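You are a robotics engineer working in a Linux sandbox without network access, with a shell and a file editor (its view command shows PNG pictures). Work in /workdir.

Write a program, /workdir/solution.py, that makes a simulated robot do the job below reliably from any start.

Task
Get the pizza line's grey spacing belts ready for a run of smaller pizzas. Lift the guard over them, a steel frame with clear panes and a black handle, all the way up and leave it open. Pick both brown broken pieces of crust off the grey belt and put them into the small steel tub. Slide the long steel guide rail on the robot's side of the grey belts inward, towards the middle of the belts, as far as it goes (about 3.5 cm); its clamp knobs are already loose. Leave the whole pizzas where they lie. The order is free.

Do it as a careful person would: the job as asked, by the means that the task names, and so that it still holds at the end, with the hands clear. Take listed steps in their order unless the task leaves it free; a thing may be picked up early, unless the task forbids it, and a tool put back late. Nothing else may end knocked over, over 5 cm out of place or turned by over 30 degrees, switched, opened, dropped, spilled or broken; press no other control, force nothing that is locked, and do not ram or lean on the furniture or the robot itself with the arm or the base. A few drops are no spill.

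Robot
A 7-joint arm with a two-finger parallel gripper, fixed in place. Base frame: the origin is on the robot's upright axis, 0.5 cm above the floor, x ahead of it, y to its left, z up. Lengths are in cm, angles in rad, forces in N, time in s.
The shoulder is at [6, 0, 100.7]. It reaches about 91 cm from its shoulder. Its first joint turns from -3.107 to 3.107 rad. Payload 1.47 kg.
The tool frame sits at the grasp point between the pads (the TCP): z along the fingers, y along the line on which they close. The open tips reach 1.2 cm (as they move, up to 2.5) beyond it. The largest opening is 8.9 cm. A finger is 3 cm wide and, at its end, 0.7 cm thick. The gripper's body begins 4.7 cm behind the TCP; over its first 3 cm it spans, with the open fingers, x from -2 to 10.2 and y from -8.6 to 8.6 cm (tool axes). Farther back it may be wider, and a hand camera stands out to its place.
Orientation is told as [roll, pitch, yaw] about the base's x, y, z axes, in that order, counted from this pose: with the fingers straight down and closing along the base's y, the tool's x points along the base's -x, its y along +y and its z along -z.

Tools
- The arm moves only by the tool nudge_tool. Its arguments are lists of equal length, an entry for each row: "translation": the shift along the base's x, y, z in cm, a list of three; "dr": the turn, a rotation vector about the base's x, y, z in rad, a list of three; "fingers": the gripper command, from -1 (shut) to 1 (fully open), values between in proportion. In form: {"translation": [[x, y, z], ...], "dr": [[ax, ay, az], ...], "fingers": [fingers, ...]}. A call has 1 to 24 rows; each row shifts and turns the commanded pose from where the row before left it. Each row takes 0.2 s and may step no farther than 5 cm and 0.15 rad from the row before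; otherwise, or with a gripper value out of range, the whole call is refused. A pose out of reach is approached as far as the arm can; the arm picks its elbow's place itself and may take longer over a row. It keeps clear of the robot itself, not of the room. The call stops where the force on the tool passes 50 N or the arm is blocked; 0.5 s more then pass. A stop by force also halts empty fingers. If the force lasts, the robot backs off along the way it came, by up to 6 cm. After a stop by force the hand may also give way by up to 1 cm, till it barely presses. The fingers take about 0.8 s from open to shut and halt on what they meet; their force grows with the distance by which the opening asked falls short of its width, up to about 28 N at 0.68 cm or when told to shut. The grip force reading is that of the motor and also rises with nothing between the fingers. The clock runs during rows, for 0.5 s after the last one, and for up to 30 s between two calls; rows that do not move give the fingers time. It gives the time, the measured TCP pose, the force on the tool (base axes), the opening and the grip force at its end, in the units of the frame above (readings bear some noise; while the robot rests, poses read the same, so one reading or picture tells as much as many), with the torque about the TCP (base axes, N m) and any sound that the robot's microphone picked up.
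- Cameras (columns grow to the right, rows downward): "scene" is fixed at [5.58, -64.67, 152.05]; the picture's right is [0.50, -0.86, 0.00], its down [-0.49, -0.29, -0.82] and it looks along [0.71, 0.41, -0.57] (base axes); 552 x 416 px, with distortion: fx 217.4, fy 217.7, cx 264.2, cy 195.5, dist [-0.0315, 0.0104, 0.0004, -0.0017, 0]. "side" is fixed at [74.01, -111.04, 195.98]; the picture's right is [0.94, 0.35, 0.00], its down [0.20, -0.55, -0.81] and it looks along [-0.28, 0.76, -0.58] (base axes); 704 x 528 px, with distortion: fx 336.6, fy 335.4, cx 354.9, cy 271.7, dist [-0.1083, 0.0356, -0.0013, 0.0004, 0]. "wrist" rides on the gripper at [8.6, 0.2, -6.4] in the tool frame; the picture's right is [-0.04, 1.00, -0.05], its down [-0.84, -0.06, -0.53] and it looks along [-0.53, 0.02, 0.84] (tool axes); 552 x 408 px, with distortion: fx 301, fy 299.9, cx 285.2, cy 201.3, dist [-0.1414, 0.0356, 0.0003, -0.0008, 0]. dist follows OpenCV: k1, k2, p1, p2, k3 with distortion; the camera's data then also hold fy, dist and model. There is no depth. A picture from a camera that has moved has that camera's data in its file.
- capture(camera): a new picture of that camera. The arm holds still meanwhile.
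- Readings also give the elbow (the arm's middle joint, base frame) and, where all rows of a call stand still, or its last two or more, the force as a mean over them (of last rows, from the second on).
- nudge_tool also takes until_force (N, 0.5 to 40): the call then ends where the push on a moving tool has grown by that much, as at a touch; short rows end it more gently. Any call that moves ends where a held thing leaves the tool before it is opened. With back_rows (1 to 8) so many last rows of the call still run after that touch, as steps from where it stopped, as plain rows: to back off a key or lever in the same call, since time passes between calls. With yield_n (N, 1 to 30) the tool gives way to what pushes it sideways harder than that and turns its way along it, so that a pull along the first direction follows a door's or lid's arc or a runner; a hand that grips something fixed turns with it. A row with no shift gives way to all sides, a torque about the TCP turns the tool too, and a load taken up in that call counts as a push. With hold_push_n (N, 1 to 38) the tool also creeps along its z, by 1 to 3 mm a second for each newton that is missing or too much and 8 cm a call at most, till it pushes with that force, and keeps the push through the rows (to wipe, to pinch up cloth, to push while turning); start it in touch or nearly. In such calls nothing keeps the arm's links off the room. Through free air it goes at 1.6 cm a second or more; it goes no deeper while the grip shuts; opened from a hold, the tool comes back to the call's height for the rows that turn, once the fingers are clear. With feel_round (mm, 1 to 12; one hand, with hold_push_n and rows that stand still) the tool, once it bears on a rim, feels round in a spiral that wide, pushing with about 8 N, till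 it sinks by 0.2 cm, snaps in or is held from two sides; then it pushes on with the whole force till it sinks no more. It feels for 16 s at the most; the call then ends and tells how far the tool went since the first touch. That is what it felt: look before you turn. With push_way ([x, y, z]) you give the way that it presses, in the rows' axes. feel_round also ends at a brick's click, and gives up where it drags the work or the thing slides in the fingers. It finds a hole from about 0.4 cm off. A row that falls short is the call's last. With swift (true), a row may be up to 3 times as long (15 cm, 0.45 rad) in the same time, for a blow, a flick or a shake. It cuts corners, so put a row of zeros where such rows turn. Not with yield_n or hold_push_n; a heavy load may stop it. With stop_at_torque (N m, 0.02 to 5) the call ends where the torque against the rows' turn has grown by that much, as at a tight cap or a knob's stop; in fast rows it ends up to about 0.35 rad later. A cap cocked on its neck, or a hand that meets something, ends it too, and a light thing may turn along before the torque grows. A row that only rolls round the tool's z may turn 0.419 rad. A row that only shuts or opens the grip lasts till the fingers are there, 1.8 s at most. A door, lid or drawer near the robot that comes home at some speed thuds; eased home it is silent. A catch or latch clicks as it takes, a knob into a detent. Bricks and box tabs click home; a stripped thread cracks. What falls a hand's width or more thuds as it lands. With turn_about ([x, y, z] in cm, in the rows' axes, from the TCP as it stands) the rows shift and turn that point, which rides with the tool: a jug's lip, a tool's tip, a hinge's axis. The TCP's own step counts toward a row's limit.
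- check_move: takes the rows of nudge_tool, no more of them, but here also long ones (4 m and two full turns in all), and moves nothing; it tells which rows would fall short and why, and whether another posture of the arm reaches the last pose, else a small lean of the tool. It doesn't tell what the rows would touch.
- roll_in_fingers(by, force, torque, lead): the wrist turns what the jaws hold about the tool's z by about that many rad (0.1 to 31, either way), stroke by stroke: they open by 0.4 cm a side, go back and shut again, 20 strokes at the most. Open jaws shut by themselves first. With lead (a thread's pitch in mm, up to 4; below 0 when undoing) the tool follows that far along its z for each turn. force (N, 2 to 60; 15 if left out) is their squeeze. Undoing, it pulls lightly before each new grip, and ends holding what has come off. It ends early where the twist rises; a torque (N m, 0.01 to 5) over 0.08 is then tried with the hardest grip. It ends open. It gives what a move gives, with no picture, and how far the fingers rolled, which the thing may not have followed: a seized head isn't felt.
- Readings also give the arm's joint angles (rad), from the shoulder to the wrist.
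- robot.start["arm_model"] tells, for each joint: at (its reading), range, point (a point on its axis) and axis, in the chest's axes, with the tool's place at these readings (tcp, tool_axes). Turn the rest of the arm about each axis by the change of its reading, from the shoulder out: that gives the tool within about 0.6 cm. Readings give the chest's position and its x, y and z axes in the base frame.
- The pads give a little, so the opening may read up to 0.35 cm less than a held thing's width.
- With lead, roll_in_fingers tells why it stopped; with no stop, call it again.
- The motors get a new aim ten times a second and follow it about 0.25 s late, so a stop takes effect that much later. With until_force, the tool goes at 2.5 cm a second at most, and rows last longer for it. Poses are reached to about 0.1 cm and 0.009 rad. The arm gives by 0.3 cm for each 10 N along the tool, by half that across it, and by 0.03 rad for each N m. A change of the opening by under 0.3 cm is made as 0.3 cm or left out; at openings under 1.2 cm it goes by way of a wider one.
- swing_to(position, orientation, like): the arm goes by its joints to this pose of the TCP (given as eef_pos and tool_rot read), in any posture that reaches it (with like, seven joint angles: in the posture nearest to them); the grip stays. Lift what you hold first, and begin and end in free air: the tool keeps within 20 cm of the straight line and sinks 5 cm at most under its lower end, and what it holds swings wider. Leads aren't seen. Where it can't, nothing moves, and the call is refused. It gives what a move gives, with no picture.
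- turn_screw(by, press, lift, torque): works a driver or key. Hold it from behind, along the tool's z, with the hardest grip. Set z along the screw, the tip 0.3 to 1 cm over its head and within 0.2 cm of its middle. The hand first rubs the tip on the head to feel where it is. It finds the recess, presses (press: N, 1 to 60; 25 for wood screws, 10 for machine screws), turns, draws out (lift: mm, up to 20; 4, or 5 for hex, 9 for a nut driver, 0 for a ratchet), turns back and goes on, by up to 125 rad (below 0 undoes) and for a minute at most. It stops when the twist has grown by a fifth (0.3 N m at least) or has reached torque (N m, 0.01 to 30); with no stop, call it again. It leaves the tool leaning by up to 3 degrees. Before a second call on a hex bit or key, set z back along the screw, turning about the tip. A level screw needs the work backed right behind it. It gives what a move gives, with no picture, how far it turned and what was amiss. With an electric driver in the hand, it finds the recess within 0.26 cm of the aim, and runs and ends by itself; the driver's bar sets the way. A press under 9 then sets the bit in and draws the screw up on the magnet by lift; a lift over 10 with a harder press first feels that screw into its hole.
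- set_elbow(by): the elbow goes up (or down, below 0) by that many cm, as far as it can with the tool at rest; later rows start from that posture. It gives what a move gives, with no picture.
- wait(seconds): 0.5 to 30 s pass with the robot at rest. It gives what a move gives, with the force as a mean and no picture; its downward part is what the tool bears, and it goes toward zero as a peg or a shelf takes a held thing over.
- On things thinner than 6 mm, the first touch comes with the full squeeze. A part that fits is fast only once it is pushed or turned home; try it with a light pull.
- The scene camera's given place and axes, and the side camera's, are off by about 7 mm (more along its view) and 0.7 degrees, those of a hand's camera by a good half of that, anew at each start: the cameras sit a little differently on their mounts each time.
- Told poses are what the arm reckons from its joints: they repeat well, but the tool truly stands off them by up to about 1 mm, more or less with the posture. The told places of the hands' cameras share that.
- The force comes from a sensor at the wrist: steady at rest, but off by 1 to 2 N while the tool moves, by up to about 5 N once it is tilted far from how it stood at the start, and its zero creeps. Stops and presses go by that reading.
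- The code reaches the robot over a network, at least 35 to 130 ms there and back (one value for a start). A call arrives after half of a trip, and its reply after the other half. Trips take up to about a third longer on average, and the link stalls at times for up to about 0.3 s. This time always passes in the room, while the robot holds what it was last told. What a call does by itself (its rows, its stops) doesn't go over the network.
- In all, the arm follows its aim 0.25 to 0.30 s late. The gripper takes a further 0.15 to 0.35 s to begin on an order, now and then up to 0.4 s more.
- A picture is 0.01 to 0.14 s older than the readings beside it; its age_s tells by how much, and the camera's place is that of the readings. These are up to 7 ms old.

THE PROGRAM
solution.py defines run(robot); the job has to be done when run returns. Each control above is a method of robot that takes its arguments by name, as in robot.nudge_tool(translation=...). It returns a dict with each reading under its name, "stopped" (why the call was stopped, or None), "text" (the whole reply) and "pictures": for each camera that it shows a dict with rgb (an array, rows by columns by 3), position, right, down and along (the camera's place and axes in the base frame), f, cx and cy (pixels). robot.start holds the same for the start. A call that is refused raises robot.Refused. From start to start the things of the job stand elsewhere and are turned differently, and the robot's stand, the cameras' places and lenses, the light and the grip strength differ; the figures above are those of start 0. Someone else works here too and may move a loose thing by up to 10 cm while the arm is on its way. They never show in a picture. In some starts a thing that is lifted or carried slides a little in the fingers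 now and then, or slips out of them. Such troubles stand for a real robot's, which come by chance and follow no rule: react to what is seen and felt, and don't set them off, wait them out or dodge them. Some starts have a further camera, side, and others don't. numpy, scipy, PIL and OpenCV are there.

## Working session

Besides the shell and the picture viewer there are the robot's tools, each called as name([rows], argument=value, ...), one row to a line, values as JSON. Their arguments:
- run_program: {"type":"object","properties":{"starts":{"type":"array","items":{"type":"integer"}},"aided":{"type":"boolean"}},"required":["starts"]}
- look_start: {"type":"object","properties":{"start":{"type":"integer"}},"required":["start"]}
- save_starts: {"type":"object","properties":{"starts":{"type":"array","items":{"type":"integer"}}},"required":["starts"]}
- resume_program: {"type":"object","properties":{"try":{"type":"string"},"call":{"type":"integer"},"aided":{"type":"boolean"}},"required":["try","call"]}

Start 0 reads:
t: 0.0
eef_pos: [32.45, -3.14, 123.01]
tool_rot: [-0.002, -0.002, 0.0]
wrist_force: [0.0, 0.0, 0.0]
wrist_torque: [0.0, 0.0, 0.0]
gripper_width: 8.89
grip_force: 0.1
joint angles: [1.461, -0.922, -0.565, 1.686, -0.565, 2.213, -2.41]
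elbow: [6.49, -20.91, 121.89]
chest position: [0.01, 0.01, 100.7]
chest axes: [[1.0, 0.0, 0.0], [0.0, 1.0, 0.0], [0.0, 0.0, 1.0]]
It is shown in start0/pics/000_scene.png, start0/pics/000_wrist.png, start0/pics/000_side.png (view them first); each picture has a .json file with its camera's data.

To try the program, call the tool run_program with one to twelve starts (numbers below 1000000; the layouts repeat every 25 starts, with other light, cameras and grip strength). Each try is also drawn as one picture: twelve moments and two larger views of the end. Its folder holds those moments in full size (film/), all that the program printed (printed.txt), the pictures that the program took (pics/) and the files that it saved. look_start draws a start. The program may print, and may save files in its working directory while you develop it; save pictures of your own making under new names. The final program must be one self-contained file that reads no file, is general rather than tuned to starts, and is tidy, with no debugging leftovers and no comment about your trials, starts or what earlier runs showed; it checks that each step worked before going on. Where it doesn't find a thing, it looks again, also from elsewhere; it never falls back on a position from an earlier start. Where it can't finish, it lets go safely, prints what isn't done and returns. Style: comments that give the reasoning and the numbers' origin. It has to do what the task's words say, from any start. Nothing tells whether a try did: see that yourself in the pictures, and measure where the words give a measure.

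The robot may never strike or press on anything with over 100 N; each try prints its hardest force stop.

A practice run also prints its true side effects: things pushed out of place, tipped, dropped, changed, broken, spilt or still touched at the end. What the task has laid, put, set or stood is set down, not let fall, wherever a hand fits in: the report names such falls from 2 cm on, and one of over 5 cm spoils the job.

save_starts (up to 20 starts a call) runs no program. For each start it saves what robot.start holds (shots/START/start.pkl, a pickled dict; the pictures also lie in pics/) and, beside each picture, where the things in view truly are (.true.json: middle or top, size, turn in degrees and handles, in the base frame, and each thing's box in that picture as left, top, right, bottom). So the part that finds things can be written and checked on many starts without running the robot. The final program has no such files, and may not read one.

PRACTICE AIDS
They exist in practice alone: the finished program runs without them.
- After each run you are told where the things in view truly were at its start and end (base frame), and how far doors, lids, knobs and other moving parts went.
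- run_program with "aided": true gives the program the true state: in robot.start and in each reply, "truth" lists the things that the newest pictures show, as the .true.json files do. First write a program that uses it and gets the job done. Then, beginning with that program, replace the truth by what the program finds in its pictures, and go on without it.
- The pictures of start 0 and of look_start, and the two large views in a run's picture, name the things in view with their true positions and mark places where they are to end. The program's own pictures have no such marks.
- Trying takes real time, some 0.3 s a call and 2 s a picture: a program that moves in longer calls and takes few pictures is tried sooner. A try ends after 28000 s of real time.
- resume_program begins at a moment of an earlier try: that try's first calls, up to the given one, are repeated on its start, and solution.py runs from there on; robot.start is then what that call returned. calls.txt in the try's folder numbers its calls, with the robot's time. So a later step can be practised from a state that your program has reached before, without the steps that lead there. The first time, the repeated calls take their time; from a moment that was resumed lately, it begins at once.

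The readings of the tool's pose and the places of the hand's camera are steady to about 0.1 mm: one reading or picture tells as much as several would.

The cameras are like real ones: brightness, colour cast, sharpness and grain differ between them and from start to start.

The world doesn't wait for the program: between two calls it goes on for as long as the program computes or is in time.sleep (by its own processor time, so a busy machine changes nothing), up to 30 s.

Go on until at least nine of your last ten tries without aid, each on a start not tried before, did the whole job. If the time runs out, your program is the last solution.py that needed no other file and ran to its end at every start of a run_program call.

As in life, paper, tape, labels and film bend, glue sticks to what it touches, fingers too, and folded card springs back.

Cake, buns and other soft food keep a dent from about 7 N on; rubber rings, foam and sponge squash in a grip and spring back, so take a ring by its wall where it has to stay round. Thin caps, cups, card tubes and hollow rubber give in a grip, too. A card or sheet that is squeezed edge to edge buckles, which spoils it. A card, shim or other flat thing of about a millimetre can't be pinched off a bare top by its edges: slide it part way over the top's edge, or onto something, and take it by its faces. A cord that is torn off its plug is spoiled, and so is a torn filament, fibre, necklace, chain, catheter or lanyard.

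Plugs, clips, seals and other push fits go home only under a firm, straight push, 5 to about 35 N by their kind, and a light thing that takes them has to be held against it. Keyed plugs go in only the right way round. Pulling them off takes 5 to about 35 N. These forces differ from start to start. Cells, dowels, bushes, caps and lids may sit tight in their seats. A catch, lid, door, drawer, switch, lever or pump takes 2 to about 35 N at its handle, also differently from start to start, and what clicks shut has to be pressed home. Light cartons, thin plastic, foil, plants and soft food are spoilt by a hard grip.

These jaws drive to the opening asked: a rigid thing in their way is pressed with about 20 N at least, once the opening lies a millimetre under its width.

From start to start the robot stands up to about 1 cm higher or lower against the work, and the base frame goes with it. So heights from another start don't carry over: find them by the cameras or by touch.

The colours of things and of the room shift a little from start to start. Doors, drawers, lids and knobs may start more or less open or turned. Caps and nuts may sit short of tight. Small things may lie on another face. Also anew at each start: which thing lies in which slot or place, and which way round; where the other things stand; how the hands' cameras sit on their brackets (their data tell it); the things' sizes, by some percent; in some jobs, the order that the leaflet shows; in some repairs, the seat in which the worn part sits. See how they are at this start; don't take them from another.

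```bash
cd /workdir; ls -laR . | head -50; for f in start0/pics/*.json; do echo $f; cat $f; echo; done; nproc; python3 -c "import cv2, scipy, numpy; print(cv2.__version__, scipy.__version__, numpy.__version__)"; python3 --version
```

```text
.:
total 16
drwxr-xr-x  4 agent agent 4096 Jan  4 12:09 .
drwxr-xr-x 22 root  root  4096 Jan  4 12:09 ..
drwxr-xr-x  2 agent agent 4096 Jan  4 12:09 pics
drwxr-xr-x  3 agent agent 4096 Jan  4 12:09 start0

./pics:
total 8
drwxr-xr-x 2 agent agent 4096 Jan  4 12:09 .
drwxr-xr-x 4 agent agent 4096 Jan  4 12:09 ..

./start0:
total 12
drwxr-xr-x 3 agent agent 4096 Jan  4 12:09 .
drwxr-xr-x 4 agent agent 4096 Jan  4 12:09 ..
drwxr-xr-x 2 agent agent 4096 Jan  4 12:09 pics

./start0/pics:
total 1244
drwxr-xr-x 2 agent agent   4096 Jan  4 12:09 .
drwxr-xr-x 3 agent agent   4096 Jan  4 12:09 ..
-rw-r--r-- 1 agent agent    274 Jan  1  1970 000_scene.json
-rw-r--r-- 1 agent agent 360610 Jan  1  1970 000_scene.png
-rw-r--r-- 1 agent agent    276 Jan  1  1970 000_side.json
-rw-r--r-- 1 agent agent 533415 Jan  1  1970 000_side.png
-rw-r--r-- 1 agent agent    274 Jan  1  1970 000_wrist.json
-rw-r--r-- 1 agent agent 349520 Jan  1  1970 000_wrist.png
start0/pics/000_scene.json
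{"position": [5.58, -64.67, 152.05], "right": [0.5038, -0.8638, 0.0], "down": [-0.4922, -0.2871, -0.8218], "along": [0.7099, 0.414, -0.5698], "f": 217.4, "cx": 264.2, "cy": 195.5, "fy": 217.7, "dist": [-0.0315, 0.0104, 0.0004, -0.0017, 0], "model": "radial", "age_s": 0.044}
start0/pics/000_side.json
{"position": [74.01, -111.04, 195.98], "right": [0.9368, 0.3499, 0.0], "down": [0.2041, -0.5464, -0.8123], "along": [-0.2842, 0.7609, -0.5833], "f": 336.6, "cx": 354.9, "cy": 271.7, "fy": 335.4, "dist": [-0.1083, 0.0356, -0.0013, 0.0004, 0], "model": "radial", "age_s": 0.049}
start0/pics/000_wrist.json
{"position": [23.82, -2.83, 129.46], "right": [0.0441, 0.9979, 0.0469], "down": [0.8424, -0.0623, 0.5352], "along": [0.537, 0.0159, -0.8435], "f": 301.0, "cx": 285.2, "cy": 201.3, "fy": 299.9, "dist": [-0.1414, 0.0356, 0.0003, -0.0008, 0], "model": "radial", "age_s": 0.029}
2
4.12.0 1.16.1 2.3.5
Python 3.13.15
```

View /workdir/start0/pics/000_scene.png

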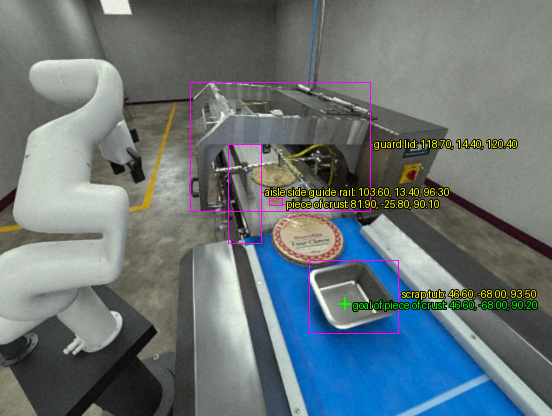

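View /workdir/start0/pics/000_wrist.png

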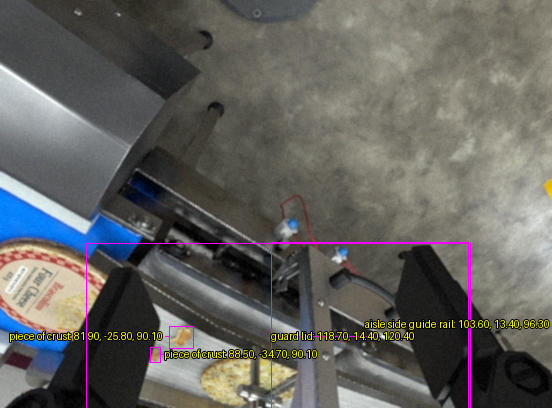

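View /workdir/start0/pics/000_side.png

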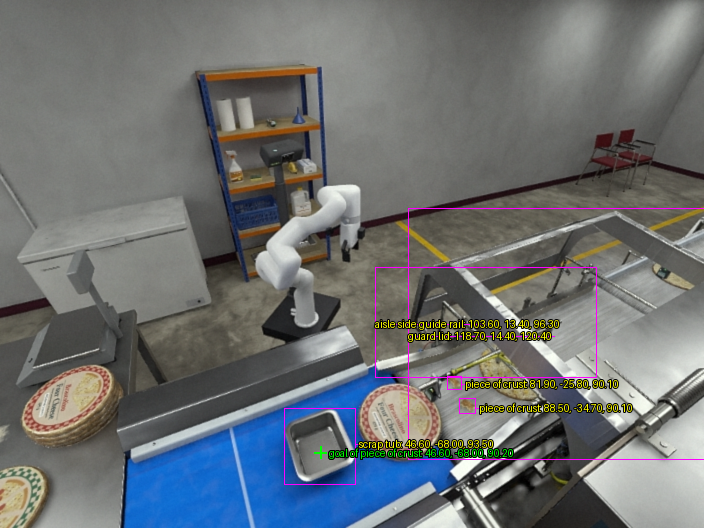

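save_starts(starts=[0,1,2,3,4,5,6,7,8,9,10,11])

```text
shots/0: start.pkl, pics/000_scene.true.json, pics/000_wrist.true.json, pics/000_side.true.json
shots/1: start.pkl, pics/000_scene.true.json, pics/000_wrist.true.json, pics/000_side.true.json
shots/2: start.pkl, pics/000_scene.true.json, pics/000_wrist.true.json, pics/000_side.true.json
shots/3: start.pkl, pics/000_scene.true.json, pics/000_wrist.true.json, pics/000_side.true.json
shots/4: start.pkl, pics/000_scene.true.json, pics/000_wrist.true.json, pics/000_side.true.json
shots/5: start.pkl, pics/000_scene.true.json, pics/000_wrist.true.json, pics/000_side.true.json
shots/6: start.pkl, pics/000_scene.true.json, pics/000_wrist.true.json, pics/000_side.true.json
shots/7: start.pkl, pics/000_scene.true.json, pics/000_wrist.true.json, pics/000_side.true.json
shots/8: start.pkl, pics/000_scene.true.json, pics/000_wrist.true.json, pics/000_side.true.json
shots/9: start.pkl, pics/000_scene.true.json, pics/000_wrist.true.json, pics/000_side.true.json
shots/10: start.pkl, pics/000_scene.true.json, pics/000_wrist.true.json, pics/000_side.true.json
shots/11: start.pkl, pics/000_scene.true.json, pics/000_wrist.true.json, pics/000_side.true.json
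```

```bash
cd /workdir; ls shots/*/pics | head -40; for f in shots/0/pics/*.true.json; do echo $f; cat $f; echo; done; python3 -c "
import pickle
d=pickle.load(open('shots/0/start.pkl','rb'))
for k,v in d.items():
    if k=='pictures':
        for c,p in v.items(): print(c,{a:(b if a!='rgb' else b.shape) for a,b in p.items()})
    else: print(k,repr(v))
"
```

```text
shots/0/pics:
000_scene.json
000_scene.png
000_scene.true.json
000_side.json
000_side.png
000_side.true.json
000_wrist.json
000_wrist.png
000_wrist.true.json

shots/1/pics:
000_scene.json
000_scene.png
000_scene.true.json
000_side.json
000_side.png
000_side.true.json
000_wrist.json
000_wrist.png
000_wrist.true.json

shots/10/pics:
000_scene.json
000_scene.png
000_scene.true.json
000_side.json
000_side.png
000_side.true.json
000_wrist.json
000_wrist.png
000_wrist.true.json

shots/11/pics:
000_scene.json
000_scene.png
000_scene.true.json
000_side.json
000_side.png
000_side.true.json
shots/0/pics/000_scene.true.json
{"time_s": 0.0, "things": [{"name": "guard lid", "centre": [118.7, 14.4, 120.4], "handles": [[65.8, 13.8, 94.8]], "moves": "turns", "axis": [0.69, 0.72, 0.0], "pivot": [155.5, -20.1, 126.0], "now": 6.3, "shut_open": [0.0, 52.0], "box": [190, 82, 370, 211]}, {"name": "piece of crust", "centre": [81.9, -25.8, 90.1], "corners": [[85.0, -27.0, 90.3], [80.0, -23.2, 90.2], [78.6, -25.0, 89.8], [83.1, -29.0, 90.2]], "top_z": 90.8, "box": [269, 198, 282, 205]}, {"name": "scrap tub", "centre": [46.6, -68.0, 93.5], "size": [19.8, 17.4, 7.9], "yaw": -46.0, "tilt": 0, "foot_top_z": [89.5, 97.4], "box": [309, 260, 398, 333]}, {"name": "piece of crust", "centre": [88.5, -34.7, 90.1], "corners": [[91.0, -34.6, 90.4], [86.9, -32.8, 90.0], [86.0, -35.3, 90.2], [89.5, -37.4, 90.0]], "top_z": 90.8}, {"name": "aisle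 side guide rail", "centre": [103.6, 13.4, 96.3], "handles": [[80.7, -9.5, 98.0]], "moves": "slides", "axis": [0.72, -0.69, 0.0], "now": 0.0, "shut_open": [0.0, 3.5], "box": [228, 144, 261, 243]}]}
shots/0/pics/000_side.true.json
{"time_s": 0.0, "things": [{"name": "guard lid", "centre": [118.7, 14.4, 120.4], "handles": [[65.8, 13.8, 94.8]], "moves": "turns", "axis": [0.69, 0.72, 0.0], "pivot": [155.5, -20.1, 126.0], "now": 6.3, "shut_open": [0.0, 52.0], "box": [408, 208, 720, 459]}, {"name": "piece of crust", "centre": [81.9, -25.8, 90.1], "corners": [[85.0, -27.0, 90.3], [80.0, -23.2, 90.2], [78.6, -25.0, 89.8], [83.1, -29.0, 90.2]], "top_z": 90.8, "box": [447, 376, 461, 389]}, {"name": "scrap tub", "centre": [46.6, -68.0, 93.5], "size": [19.8, 17.4, 7.9], "yaw": -46.0, "tilt": 0, "foot_top_z": [89.5, 97.4], "box": [284, 408, 355, 484]}, {"name": "piece of crust", "centre": [88.5, -34.7, 90.1], "corners": [[91.0, -34.6, 90.4], [86.9, -32.8, 90.0], [86.0, -35.3, 90.2], [89.5, -37.4, 90.0]], "top_z": 90.8, "box": [459, 398, 475, 413]}, {"name": "aisle side guide rail", "centre": [103.6, 13.4, 96.3], "handles": [[80.7, -9.5, 98.0]], "moves": "slides", "axis": [0.72, -0.69, 0.0], "now": 0.0, "shut_open": [0.0, 3.5], "box": [375, 267, 596, 377]}]}
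shots/0/pics/000_wrist.true.json
{"time_s": 0.0, "things": [{"name": "guard lid", "centre": [118.7, 14.4, 120.4], "handles": [[65.8, 13.8, 94.8]], "moves": "turns", "axis": [0.69, 0.72, 0.0], "pivot": [155.5, -20.1, 126.0], "now": 6.3, "shut_open": [0.0, 52.0], "box": [271, 242, 468, 427]}, {"name": "piece of crust", "centre": [81.9, -25.8, 90.1], "corners": [[85.0, -27.0, 90.3], [80.0, -23.2, 90.2], [78.6, -25.0, 89.8], [83.1, -29.0, 90.2]], "top_z": 90.8, "box": [169, 326, 193, 348]}, {"name": "scrap tub", "centre": [46.6, -68.0, 93.5], "size": [19.8, 17.4, 7.9], "yaw": -46.0, "tilt": 0, "foot_top_z": [89.5, 97.4]}, {"name": "piece of crust", "centre": [88.5, -34.7, 90.1], "corners": [[91.0, -34.6, 90.4], [86.9, -32.8, 90.0], [86.0, -35.3, 90.2], [89.5, -37.4, 90.0]], "top_z": 90.8, "box": [150, 347, 160, 362]}, {"name": "aisle side guide rail", "centre": [103.6, 13.4, 96.3], "handles": [[80.7, -9.5, 98.0]], "moves": "slides", "axis": [0.72, -0.69, 0.0], "now": 0.0, "shut_open": [0.0, 3.5], "box": [86, 243, 470, 419]}]}
stopped None
text 't: 0.0\neef_pos: [32.45, -3.14, 123.01]\ntool_rot: [-0.002, -0.002, 0.0]\nwrist_force: [0.0, 0.0, 0.0]\nwrist_torque: [0.0, 0.0, 0.0]\ngripper_width: 8.89\ngrip_force: 0.1\njoint angles: [1.461, -0.922, -0.565, 1.686, -0.565, 2.213, -2.41]\nelbow: [6.49, -20.91, 121.89]\nchest position: [0.01, 0.01, 100.7]\nchest axes: [[1.0, 0.0, 0.0], [0.0, 1.0, 0.0], [0.0, 0.0, 1.0]]'
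t 0.0
eef_pos [32.45, -3.14, 123.01]
tool_rot [-0.002, -0.002, 0.0]
wrist_force [0.0, 0.0, 0.0]
wrist_torque [0.0, 0.0, 0.0]
gripper_width 8.89
grip_force 0.1
joint angles [1.461, -0.922, -0.565, 1.686, -0.565, 2.213, -2.41]
elbow [6.49, -20.91, 121.89]
chest position [0.01, 0.01, 100.7]
chest axes [[1.0, 0.0, 0.0], [0.0, 1.0, 0.0], [0.0, 0.0, 1.0]]
scene {'position': array([  5.58, -64.67, 152.05]), 'right': array([ 0.5038, -0.8638,  0.    ]), 'down': array([-0.4922, -0.2871, -0.8218]), 'along': array([ 0.7099,  0.414 , -0.5698]), 'f': 217.4, 'cx': 264.2, 'cy': 195.5, 'fy': 217.7, 'dist': array([-0.0315,  0.0104,  0.0004, -0.0017,  0.    ]), 'model': 'radial', 'age_s': 0.044, 'rgb': (416, 552, 3)}
wrist {'position': array([ 23.82,  -2.83, 129.46]), 'right': array([0.0441, 0.9979, 0.0469]), 'down': array([ 0.8424, -0.0623,  0.5352]), 'along': array([ 0.537 ,  0.0159, -0.8435]), 'f': 301.0, 'cx': 285.2, 'cy': 201.3, 'fy': 299.9, 'dist': array([-0.1414,  0.0356,  0.0003, -0.0008,  0.    ]), 'model': 'radial', 'age_s': 0.029, 'rgb': (408, 552, 3)}
side {'position': array([  74.01, -111.04,  195.98]), 'right': array([0.9368, 0.3499, 0.    ]), 'down': array([ 0.2041, -0.5464, -0.8123]), 'along': array([-0.2842,  0.7609, -0.5833]), 'f': 336.6, 'cx': 354.9, 'cy': 271.7, 'fy': 335.4, 'dist': array([-0.1083,  0.0356, -0.0013,  0.0004,  0.    ]), 'model': 'radial', 'age_s': 0.049, 'rgb': (528, 704, 3)}
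arm_model {'at': [1.46119, -0.92241, -0.56514, 1.68599, -0.56636, 2.21273, -2.40978], 'range': [[-3.05433, 3.05433], [-2.02458, 2.05949], [-3.05433, 3.05433], [-0.05236, 3.15905], [-3.05433, 3.05433], [-1.65806, 3.10669], [-3.05433, 3.05433]], 'point': [[6.0, 0.0, 0.0], [6.0, 0.0, 0.0], [3.45, -23.21, 17.7], [6.53, -20.86, 21.23], [26.74, -8.18, 47.0], [26.74, -8.18, 47.0], [32.42, -3.12, 37.3]], 'axis': [[0.0, 0.0, 1.0], [-0.994, 0.1093, 0.0], [-0.0871, -0.7923, 0.6039], [-0.8041, 0.4138, 0.4268], [0.5942, 0.5366, 0.5992], [-0.6684, 0.7438, -0.0032], [0.0025, -0.0021, -1.0]], 'slides': [False, False, False, False, False, False, False], 'tcp': [32.45, -3.15, 22.32], 'tool_axes': [[-1.0, -0.0002, -0.0025], [-0.0002, 1.0, -0.0021], [0.0025, -0.0021, -1.0]]}
```

save_starts(starts=[12,13,14,15,16,17,18,19,20,21,22,23,24])

```text
shots/12: start.pkl, pics/000_scene.true.json, pics/000_wrist.true.json, pics/000_side.true.json
shots/13: start.pkl, pics/000_scene.true.json, pics/000_wrist.true.json, pics/000_side.true.json
shots/14: start.pkl, pics/000_scene.true.json, pics/000_wrist.true.json, pics/000_side.true.json
shots/15: start.pkl, pics/000_scene.true.json, pics/000_wrist.true.json, pics/000_side.true.json
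shots/16: start.pkl, pics/000_scene.true.json, pics/000_wrist.true.json, pics/000_side.true.json
shots/17: start.pkl, pics/000_scene.true.json, pics/000_wrist.true.json, pics/000_side.true.json
shots/18: start.pkl, pics/000_scene.true.json, pics/000_wrist.true.json, pics/000_side.true.json
shots/19: start.pkl, pics/000_scene.true.json, pics/000_wrist.true.json, pics/000_side.true.json
shots/20: start.pkl, pics/000_scene.true.json, pics/000_wrist.true.json, pics/000_side.true.json
shots/21: start.pkl, pics/000_scene.true.json, pics/000_wrist.true.json, pics/000_side.true.json
shots/22: start.pkl, pics/000_scene.true.json, pics/000_wrist.true.json, pics/000_side.true.json
shots/23: start.pkl, pics/000_scene.true.json, pics/000_wrist.true.json, pics/000_side.true.json
shots/24: start.pkl, pics/000_scene.true.json, pics/000_wrist.true.json, pics/000_side.true.json
```

```bash
cd /workdir; cat > summ.py <<'E'
import json,pickle,glob,numpy as np,sys
np.set_printoptions(precision=1,suppress=True,linewidth=200)
for s in sorted(int(p.split('/')[1]) for p in glob.glob('shots/*')):
    d=pickle.load(open(f'shots/{s}/start.pkl','rb'))
    T=json.load(open(f'shots/{s}/pics/000_scene.true.json'))['things']
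    g=[t for t in T if t['name']=='guard lid'][0]
    r=[t for t in T if 'rail' in t['name']][0]
    tub=[t for t in T if 'tub' in t['name']][0]
    cs=[t for t in T if 'crust' in t['name']]
    H=np.array(g['handles'][0]);P=np.array(g['pivot'])
    ang=np.degrees(np.arctan2(g['axis'][1],g['axis'][0]))
    print(s,list(d['pictures']),'ang %.1f'%ang,'now',g['now'],g['shut_open'],'H',H,'P',P,'railH',r['handles'][0],r['now'],r['shut_open'])
    print('    tub',tub['centre'],tub['size'],tub['yaw'],tub['foot_top_z'],'crusts',[c['centre'] for c in cs],'eef',d['eef_pos'],'scene',d['pictures']['scene']['position'],d['pictures']['scene']['rgb'].shape, d['pictures']['scene']['f'])
E
python3 summ.py
```

```text
0 ['scene', 'wrist', 'side'] ang 46.2 now 6.3 [0.0, 52.0] H [65.8 13.8 94.8] P [155.5 -20.1 126. ] railH [80.7, -9.5, 98.0] 0.0 [0.0, 3.5]
    tub [46.6, -68.0, 93.5] [19.8, 17.4, 7.9] -46.0 [89.5, 97.4] crusts [[81.9, -25.8, 90.1], [88.5, -34.7, 90.1]] eef [32.45, -3.14, 123.01] scene [  5.6 -64.7 152.1] (416, 552, 3) 217.4
1 ['scene', 'wrist', 'side'] ang 41.3 now 7.9 [0.0, 52.0] H [63.9 13.3 98.1] P [151.1 -28.4 126.9] railH [77.4, -11.7, 98.9] 0.0 [0.0, 3.5]
    tub [32.1, -64.4, 94.2] [19.1, 16.8, 7.6] -66.0 [90.4, 98.1] crusts [[77.3, -28.0, 91.0], [83.1, -37.5, 91.0]] eef [43.08, -5.02, 122.95] scene [ 22.2 -64.5 152.7] (416, 552, 3) 187.2
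2 ['scene', 'wrist', 'side'] ang 47.8 now 8.1 [0.0, 52.0] H [57.1 17.3 97.9] P [148.6 -14.3 126.5] railH [73.5, -6.1, 98.5] 0.0 [0.0, 3.5]
    tub [35.1, -64.6, 93.8] [19.1, 16.8, 7.6] -136.0 [90.0, 97.6] crusts [[75.2, -22.3, 90.6], [82.1, -31.1, 90.5]] eef [32.61, -2.12, 122.94] scene [ 40.  -64.5 152.2] (416, 552, 3) 181.6
3 ['scene', 'wrist', 'side'] ang 84.9 now 6.6 [0.0, 52.0] H [36.9 47.4 96.1] P [128.2  77.3 126.8] railH [63.3, 38.7, 98.8] 0.0 [0.0, 3.5]
    tub [70.7, -29.9, 94.2] [19.6, 17.3, 7.8] -6.0 [90.3, 98.1] crusts [[74.4, 26.8, 90.9], [85.1, 23.9, 90.9]] eef [32.64, 1.2, 122.99] scene [  5.5 -64.4 153. ] (416, 552, 3) 282.0
4 ['scene', 'wrist', 'side'] ang 83.7 now -0.0 [0.0, 52.0] H [40.5 47.8 85.9] P [128.4  75.8 126.6] railH [62.6, 38.8, 98.6] 0.0 [0.0, 3.5]
    tub [70.5, -31.8, 93.9] [18.8, 16.6, 7.5] -167.0 [90.1, 97.7] crusts [[73.4, 26.7, 90.7], [84.0, 23.5, 90.7]] eef [32.69, 1.42, 122.94] scene [  5.4 -64.4 152.6] (416, 552, 3) 266.3
5 ['scene', 'wrist', 'side'] ang 83.1 now 10.2 [0.0, 52.0] H [ 35.5  51.6 101.5] P [129.5  78.4 126.7] railH [63.4, 41.8, 98.7] 0.0 [0.0, 3.5]
    tub [68.2, -27.4, 94.1] [19.6, 17.3, 7.8] -157.0 [90.2, 98.1] crusts [[74.1, 29.5, 90.8], [84.8, 26.3, 90.8]] eef [32.63, 2.5, 122.93] scene [  5.4 -49.4 152.8] (416, 552, 3) 227.9
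6 ['scene', 'wrist', 'side'] ang 38.5 now -0.0 [0.0, 52.0] H [67.1  4.1 85.7] P [149.  -38.4 126.4] railH [76.3, -17.9, 98.4] 0.0 [0.0, 3.5]
    tub [27.3, -68.0, 93.9] [19.9, 17.5, 8.0] -16.0 [89.9, 97.9] crusts [[75.3, -34.1, 90.5], [80.6, -43.9, 90.5]] eef [31.67, 7.35, 122.95] scene [  5.2 -64.5 168.3] (416, 552, 3) 196.7
7 ['scene', 'wrist', 'side'] ang 47.4 now -0.0 [0.0, 52.0] H [57.1 14.6 85.4] P [144.7 -14.5 126.2] railH [69.6, -5.6, 98.2] 0.0 [0.0, 3.5]
    tub [31.6, -63.1, 93.4] [18.8, 16.6, 7.5] -33.0 [89.7, 97.2] crusts [[71.2, -21.8, 90.3], [78.0, -30.6, 90.2]] eef [32.64, -1.94, 122.96] scene [  5.5 -64.7 151.9] (416, 552, 3) 217.3
8 ['scene', 'wrist', 'side'] ang 38.1 now 8.7 [0.0, 52.0] H [61.8  2.2 99.9] P [146.8 -44.7 127.4] railH [74.1, -23.9, 99.4] 0.0 [0.0, 3.5]
    tub [30.6, -74.9, 94.8] [19.4, 17.1, 7.8] -56.0 [90.9, 98.7] crusts [[73.1, -40.1, 91.5], [78.4, -49.9, 91.4]] eef [42.74, 6.81, 122.96] scene [  5.5 -64.8 153.2] (416, 552, 3) 204.7
9 ['scene', 'wrist', 'side'] ang 48.7 now 7.5 [0.0, 52.0] H [58.7 19.2 97.3] P [150.2 -11.4 126.6] railH [75.0, -3.9, 98.6] 0.0 [0.0, 3.5]
    tub [32.2, -57.2, 93.9] [18.6, 16.4, 7.4] -41.0 [90.1, 97.6] crusts [[76.9, -20.1, 90.7], [83.8, -28.8, 90.7]] eef [32.72, -0.79, 122.97] scene [ 40.  -64.5 168.3] (416, 552, 3) 190.9
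10 ['scene', 'wrist', 'side'] ang 47.0 now 9.6 [0.0, 52.0] H [ 61.7  17.7 100.9] P [153.2 -15.8 127. ] railH [78.2, -6.5, 99.0] 0.0 [0.0, 3.5]
    tub [35.9, -62.5, 94.3] [18.9, 16.6, 7.5] 136.0 [90.5, 98.0] crusts [[79.7, -22.7, 91.1], [86.4, -31.5, 91.1]] eef [32.65, -1.91, 122.99] scene [  5.6 -64.7 152.8] (416, 552, 3) 189.6
11 ['scene', 'wrist', 'side'] ang 49.5 now 6.7 [0.0, 52.0] H [55.4 18.3 96.3] P [147.1 -10.6 126.9] railH [71.8, -4.2, 98.9] 0.0 [0.0, 3.5]
    tub [38.8, -66.6, 94.2] [18.9, 16.7, 7.6] -83.0 [90.4, 98.0] crusts [[73.9, -20.3, 91.0], [80.9, -28.9, 91.0]] eef [32.64, -1.71, 122.92] scene [ 22.3 -64.7 152.6] (416, 552, 3) 262.5
12 ['scene', 'wrist', 'side'] ang 42.2 now -0.0 [0.0, 52.0] H [58.3 12.3 86.5] P [143.  -24.4 127.3] railH [69.0, -9.0, 99.3] 0.0 [0.0, 3.5]
    tub [28.5, -63.7, 94.7] [19.5, 17.1, 7.8] -107.0 [90.8, 98.6] crusts [[69.2, -25.3, 91.4], [75.1, -34.6, 91.3]] eef [32.57, -3.04, 122.92] scene [  5.5 -49.8 153.1] (416, 552, 3) 198.7
13 ['scene', 'wrist', 'side'] ang 47.0 now -0.0 [0.0, 52.0] H [56.   7.7 85.5] P [143.5 -21.7 126.3] railH [68.5, -12.6, 98.3] 0.0 [0.0, 3.5]
    tub [33.0, -72.8, 93.6] [19.3, 17.0, 7.7] 44.0 [89.8, 97.5] crusts [[70.0, -28.8, 90.4], [76.8, -37.6, 90.3]] eef [31.53, 7.8, 122.94] scene [  5.5 -49.8 152.1] (416, 552, 3) 252.3
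14 ['scene', 'wrist', 'side'] ang 40.5 now 6.4 [0.0, 52.0] H [59.4  8.6 96.4] P [145.5 -33.9 127.5] railH [72.1, -16.1, 99.5] 0.0 [0.0, 3.5]
    tub [28.8, -69.1, 94.9] [19.4, 17.0, 7.7] -162.0 [91.0, 98.7] crusts [[71.7, -32.3, 91.6], [77.4, -41.9, 91.6]] eef [31.68, 7.44, 122.95] scene [  5.3 -64.6 153.3] (416, 552, 3) 196.7
15 ['scene', 'wrist', 'side'] ang 47.0 now 6.3 [0.0, 52.0] H [53.4  4.6 95.2] P [143.7 -27.8 126.5] railH [68.7, -18.5, 98.5] 0.0 [0.0, 3.5]
    tub [25.2, -69.2, 93.8] [19.0, 16.7, 7.6] -143.0 [90.0, 97.5] crusts [[70.2, -34.7, 90.6], [76.9, -43.5, 90.5]] eef [42.53, 8.05, 122.94] scene [  5.3 -64.5 168.2] (416, 552, 3) 200.7
16 ['scene', 'wrist', 'side'] ang 38.9 now -0.0 [0.0, 52.0] H [66.7  8.8 86.5] P [149.  -33.1 127.3] railH [76.1, -13.1, 99.3] 0.0 [0.0, 3.5]
    tub [34.2, -69.7, 94.5] [18.7, 16.5, 7.5] 24.0 [90.8, 98.3] crusts [[75.3, -29.4, 91.4], [80.6, -39.1, 91.3]] eef [31.2, 8.83, 122.98] scene [  5.5 -49.8 152.9] (416, 552, 3) 192.8
17 ['scene', 'wrist', 'side'] ang 41.3 now -0.0 [0.0, 52.0] H [64.1  6.7 85.3] P [148.2 -31.4 126.1] railH [74.5, -14.8, 98.1] 0.0 [0.0, 3.5]
    tub [31.4, -69.0, 93.5] [19.5, 17.1, 7.8] 10.0 [89.6, 97.4] crusts [[74.4, -31.1, 90.2], [80.2, -40.5, 90.1]] eef [31.46, 8.08, 122.94] scene [  5.5 -64.8 167.9] (416, 552, 3) 213.0
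18 ['scene', 'wrist', 'side'] ang 94.0 now 6.7 [0.0, 52.0] H [27. 59. 95.] P [112.6 102.9 125.5] railH [54.6, 54.5, 97.5] 0.0 [0.0, 3.5]
    tub [69.1, -10.7, 93.0] [19.9, 17.5, 8.0] 32.0 [89.0, 97.0] crusts [[67.4, 44.5, 89.6], [78.5, 43.4, 89.6]] eef [31.47, 8.15, 122.96] scene [  5.4 -64.4 167.7] (416, 552, 3) 291.0
19 ['scene', 'wrist', 'side'] ang 47.8 now -0.0 [0.0, 52.0] H [41.7  7.6 85.7] P [129.5 -20.6 126.5] railH [54.4, -12.5, 98.5] 0.0 [0.0, 3.5]
    tub [14.8, -64.0, 93.8] [19.1, 16.8, 7.6] 59.0 [90.0, 97.6] crusts [[56.2, -28.7, 90.6], [63.0, -37.4, 90.5]] eef [42.18, 9.45, 122.93] scene [ 39.8 -64.5 168.3] (416, 552, 3) 181.6
20 ['scene', 'wrist', 'side'] ang 39.7 now -0.0 [0.0, 52.0] H [60.7  6.3 85.3] P [143.6 -34.3 126. ] railH [70.4, -15.4, 98.0] 0.0 [0.0, 3.5]
    tub [23.8, -67.9, 93.4] [19.7, 17.3, 7.9] -176.0 [89.5, 97.4] crusts [[69.8, -31.7, 90.1], [75.3, -41.3, 90.1]] eef [31.58, 7.62, 122.94] scene [  5.3 -64.7 151.8] (416, 552, 3) 178.1
21 ['scene', 'wrist', 'side'] ang 40.5 now -0.0 [0.0, 52.0] H [59.6  9.3 85.2] P [143.1 -30.  126. ] railH [69.6, -12.3, 98.0] 0.0 [0.0, 3.5]
    tub [29.4, -69.4, 93.2] [18.9, 16.6, 7.5] -123.0 [89.5, 97.0] crusts [[69.3, -28.6, 90.1], [74.9, -38.1, 90.0]] eef [31.26, 8.62, 123.02] scene [  5.5 -64.8 151.7] (416, 552, 3) 185.3
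22 ['scene', 'wrist', 'side'] ang 46.2 now -0.0 [0.0, 52.0] H [64.9  8.4 85.9] P [151.8 -22.6 126.6] railH [77.0, -12.1, 98.6] 0.0 [0.0, 3.5]
    tub [41.2, -71.7, 93.9] [18.9, 16.6, 7.6] 116.0 [90.1, 97.7] crusts [[78.3, -28.3, 90.7], [84.8, -37.3, 90.7]] eef [31.22, 8.71, 122.96] scene [  5.5 -49.8 152.4] (416, 552, 3) 187.2
23 ['scene', 'wrist', 'side'] ang 39.3 now 9.0 [0.0, 52.0] H [60.5 12.9 99.2] P [146.4 -32.4 126.3] railH [73.4, -13.0, 98.3] 0.0 [0.0, 3.5]
    tub [34.3, -74.3, 93.8] [19.9, 17.5, 7.9] 52.0 [89.8, 97.7] crusts [[72.7, -29.3, 90.4], [78.1, -38.9, 90.3]] eef [31.38, 8.32, 123.0] scene [  5.4 -64.7 152.2] (416, 552, 3) 192.8
24 ['scene', 'wrist', 'side'] ang 88.9 now 10.4 [0.0, 52.0] H [ 32.8  49.5 102.4] P [123.9  85.1 127.3] railH [61.6, 42.4, 99.3] 0.0 [0.0, 3.5]
    tub [67.0, -27.0, 94.5] [18.6, 16.4, 7.5] 33.0 [90.8, 98.3] crusts [[73.4, 31.3, 91.4], [84.3, 29.1, 91.4]] eef [30.67, -10.22, 122.95] scene [ 40.2 -64.3 153.2] (416, 552, 3) 224.9
```

```bash
cd /workdir; mkdir -p tmp; cat > mont.py <<'E'
import sys,cv2,numpy as np
def mont(files,out,cols=3,w=552,h=414,labels=None):
    ims=[]
    for i,f in enumerate(files):
        im=cv2.imread(f) if isinstance(f,str) else f
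        s=min(w/im.shape[1],h/im.shape[0])
        im=cv2.resize(im,None,fx=s,fy=s,interpolation=cv2.INTER_AREA if s<1 else cv2.INTER_CUBIC)
        c=np.zeros((h,w,3),np.uint8); c[:min(h,im.shape[0]),:min(w,im.shape[1])]=im[:h,:w]
        cv2.putText(c,labels[i] if labels else (f[-28:] if isinstance(f,str) else str(i)),(3,14),0,0.45,(0,255,255),1)
        ims.append(c)
    while len(ims)%cols: ims.append(np.zeros((h,w,3),np.uint8))
    cv2.imwrite(out,np.vstack([np.hstack(ims[i:i+cols]) for i in range(0,len(ims),cols)]))
if __name__=='__main__':
    mont(sys.argv[3:],sys.argv[1],int(sys.argv[2]))
E
python3 mont.py tmp/a.png 3 shots/{1,2,3,4,6,9,18,19,24}/pics/000_scene.png
python3 mont.py tmp/b.png 3 shots/{1,2,3,4,6,9,18,19,24}/pics/000_wrist.png
python3 mont.py tmp/c.png 3 shots/{1,2,3,4,6,9,18,19,24}/pics/000_side.png
```

```text
(no output)
```

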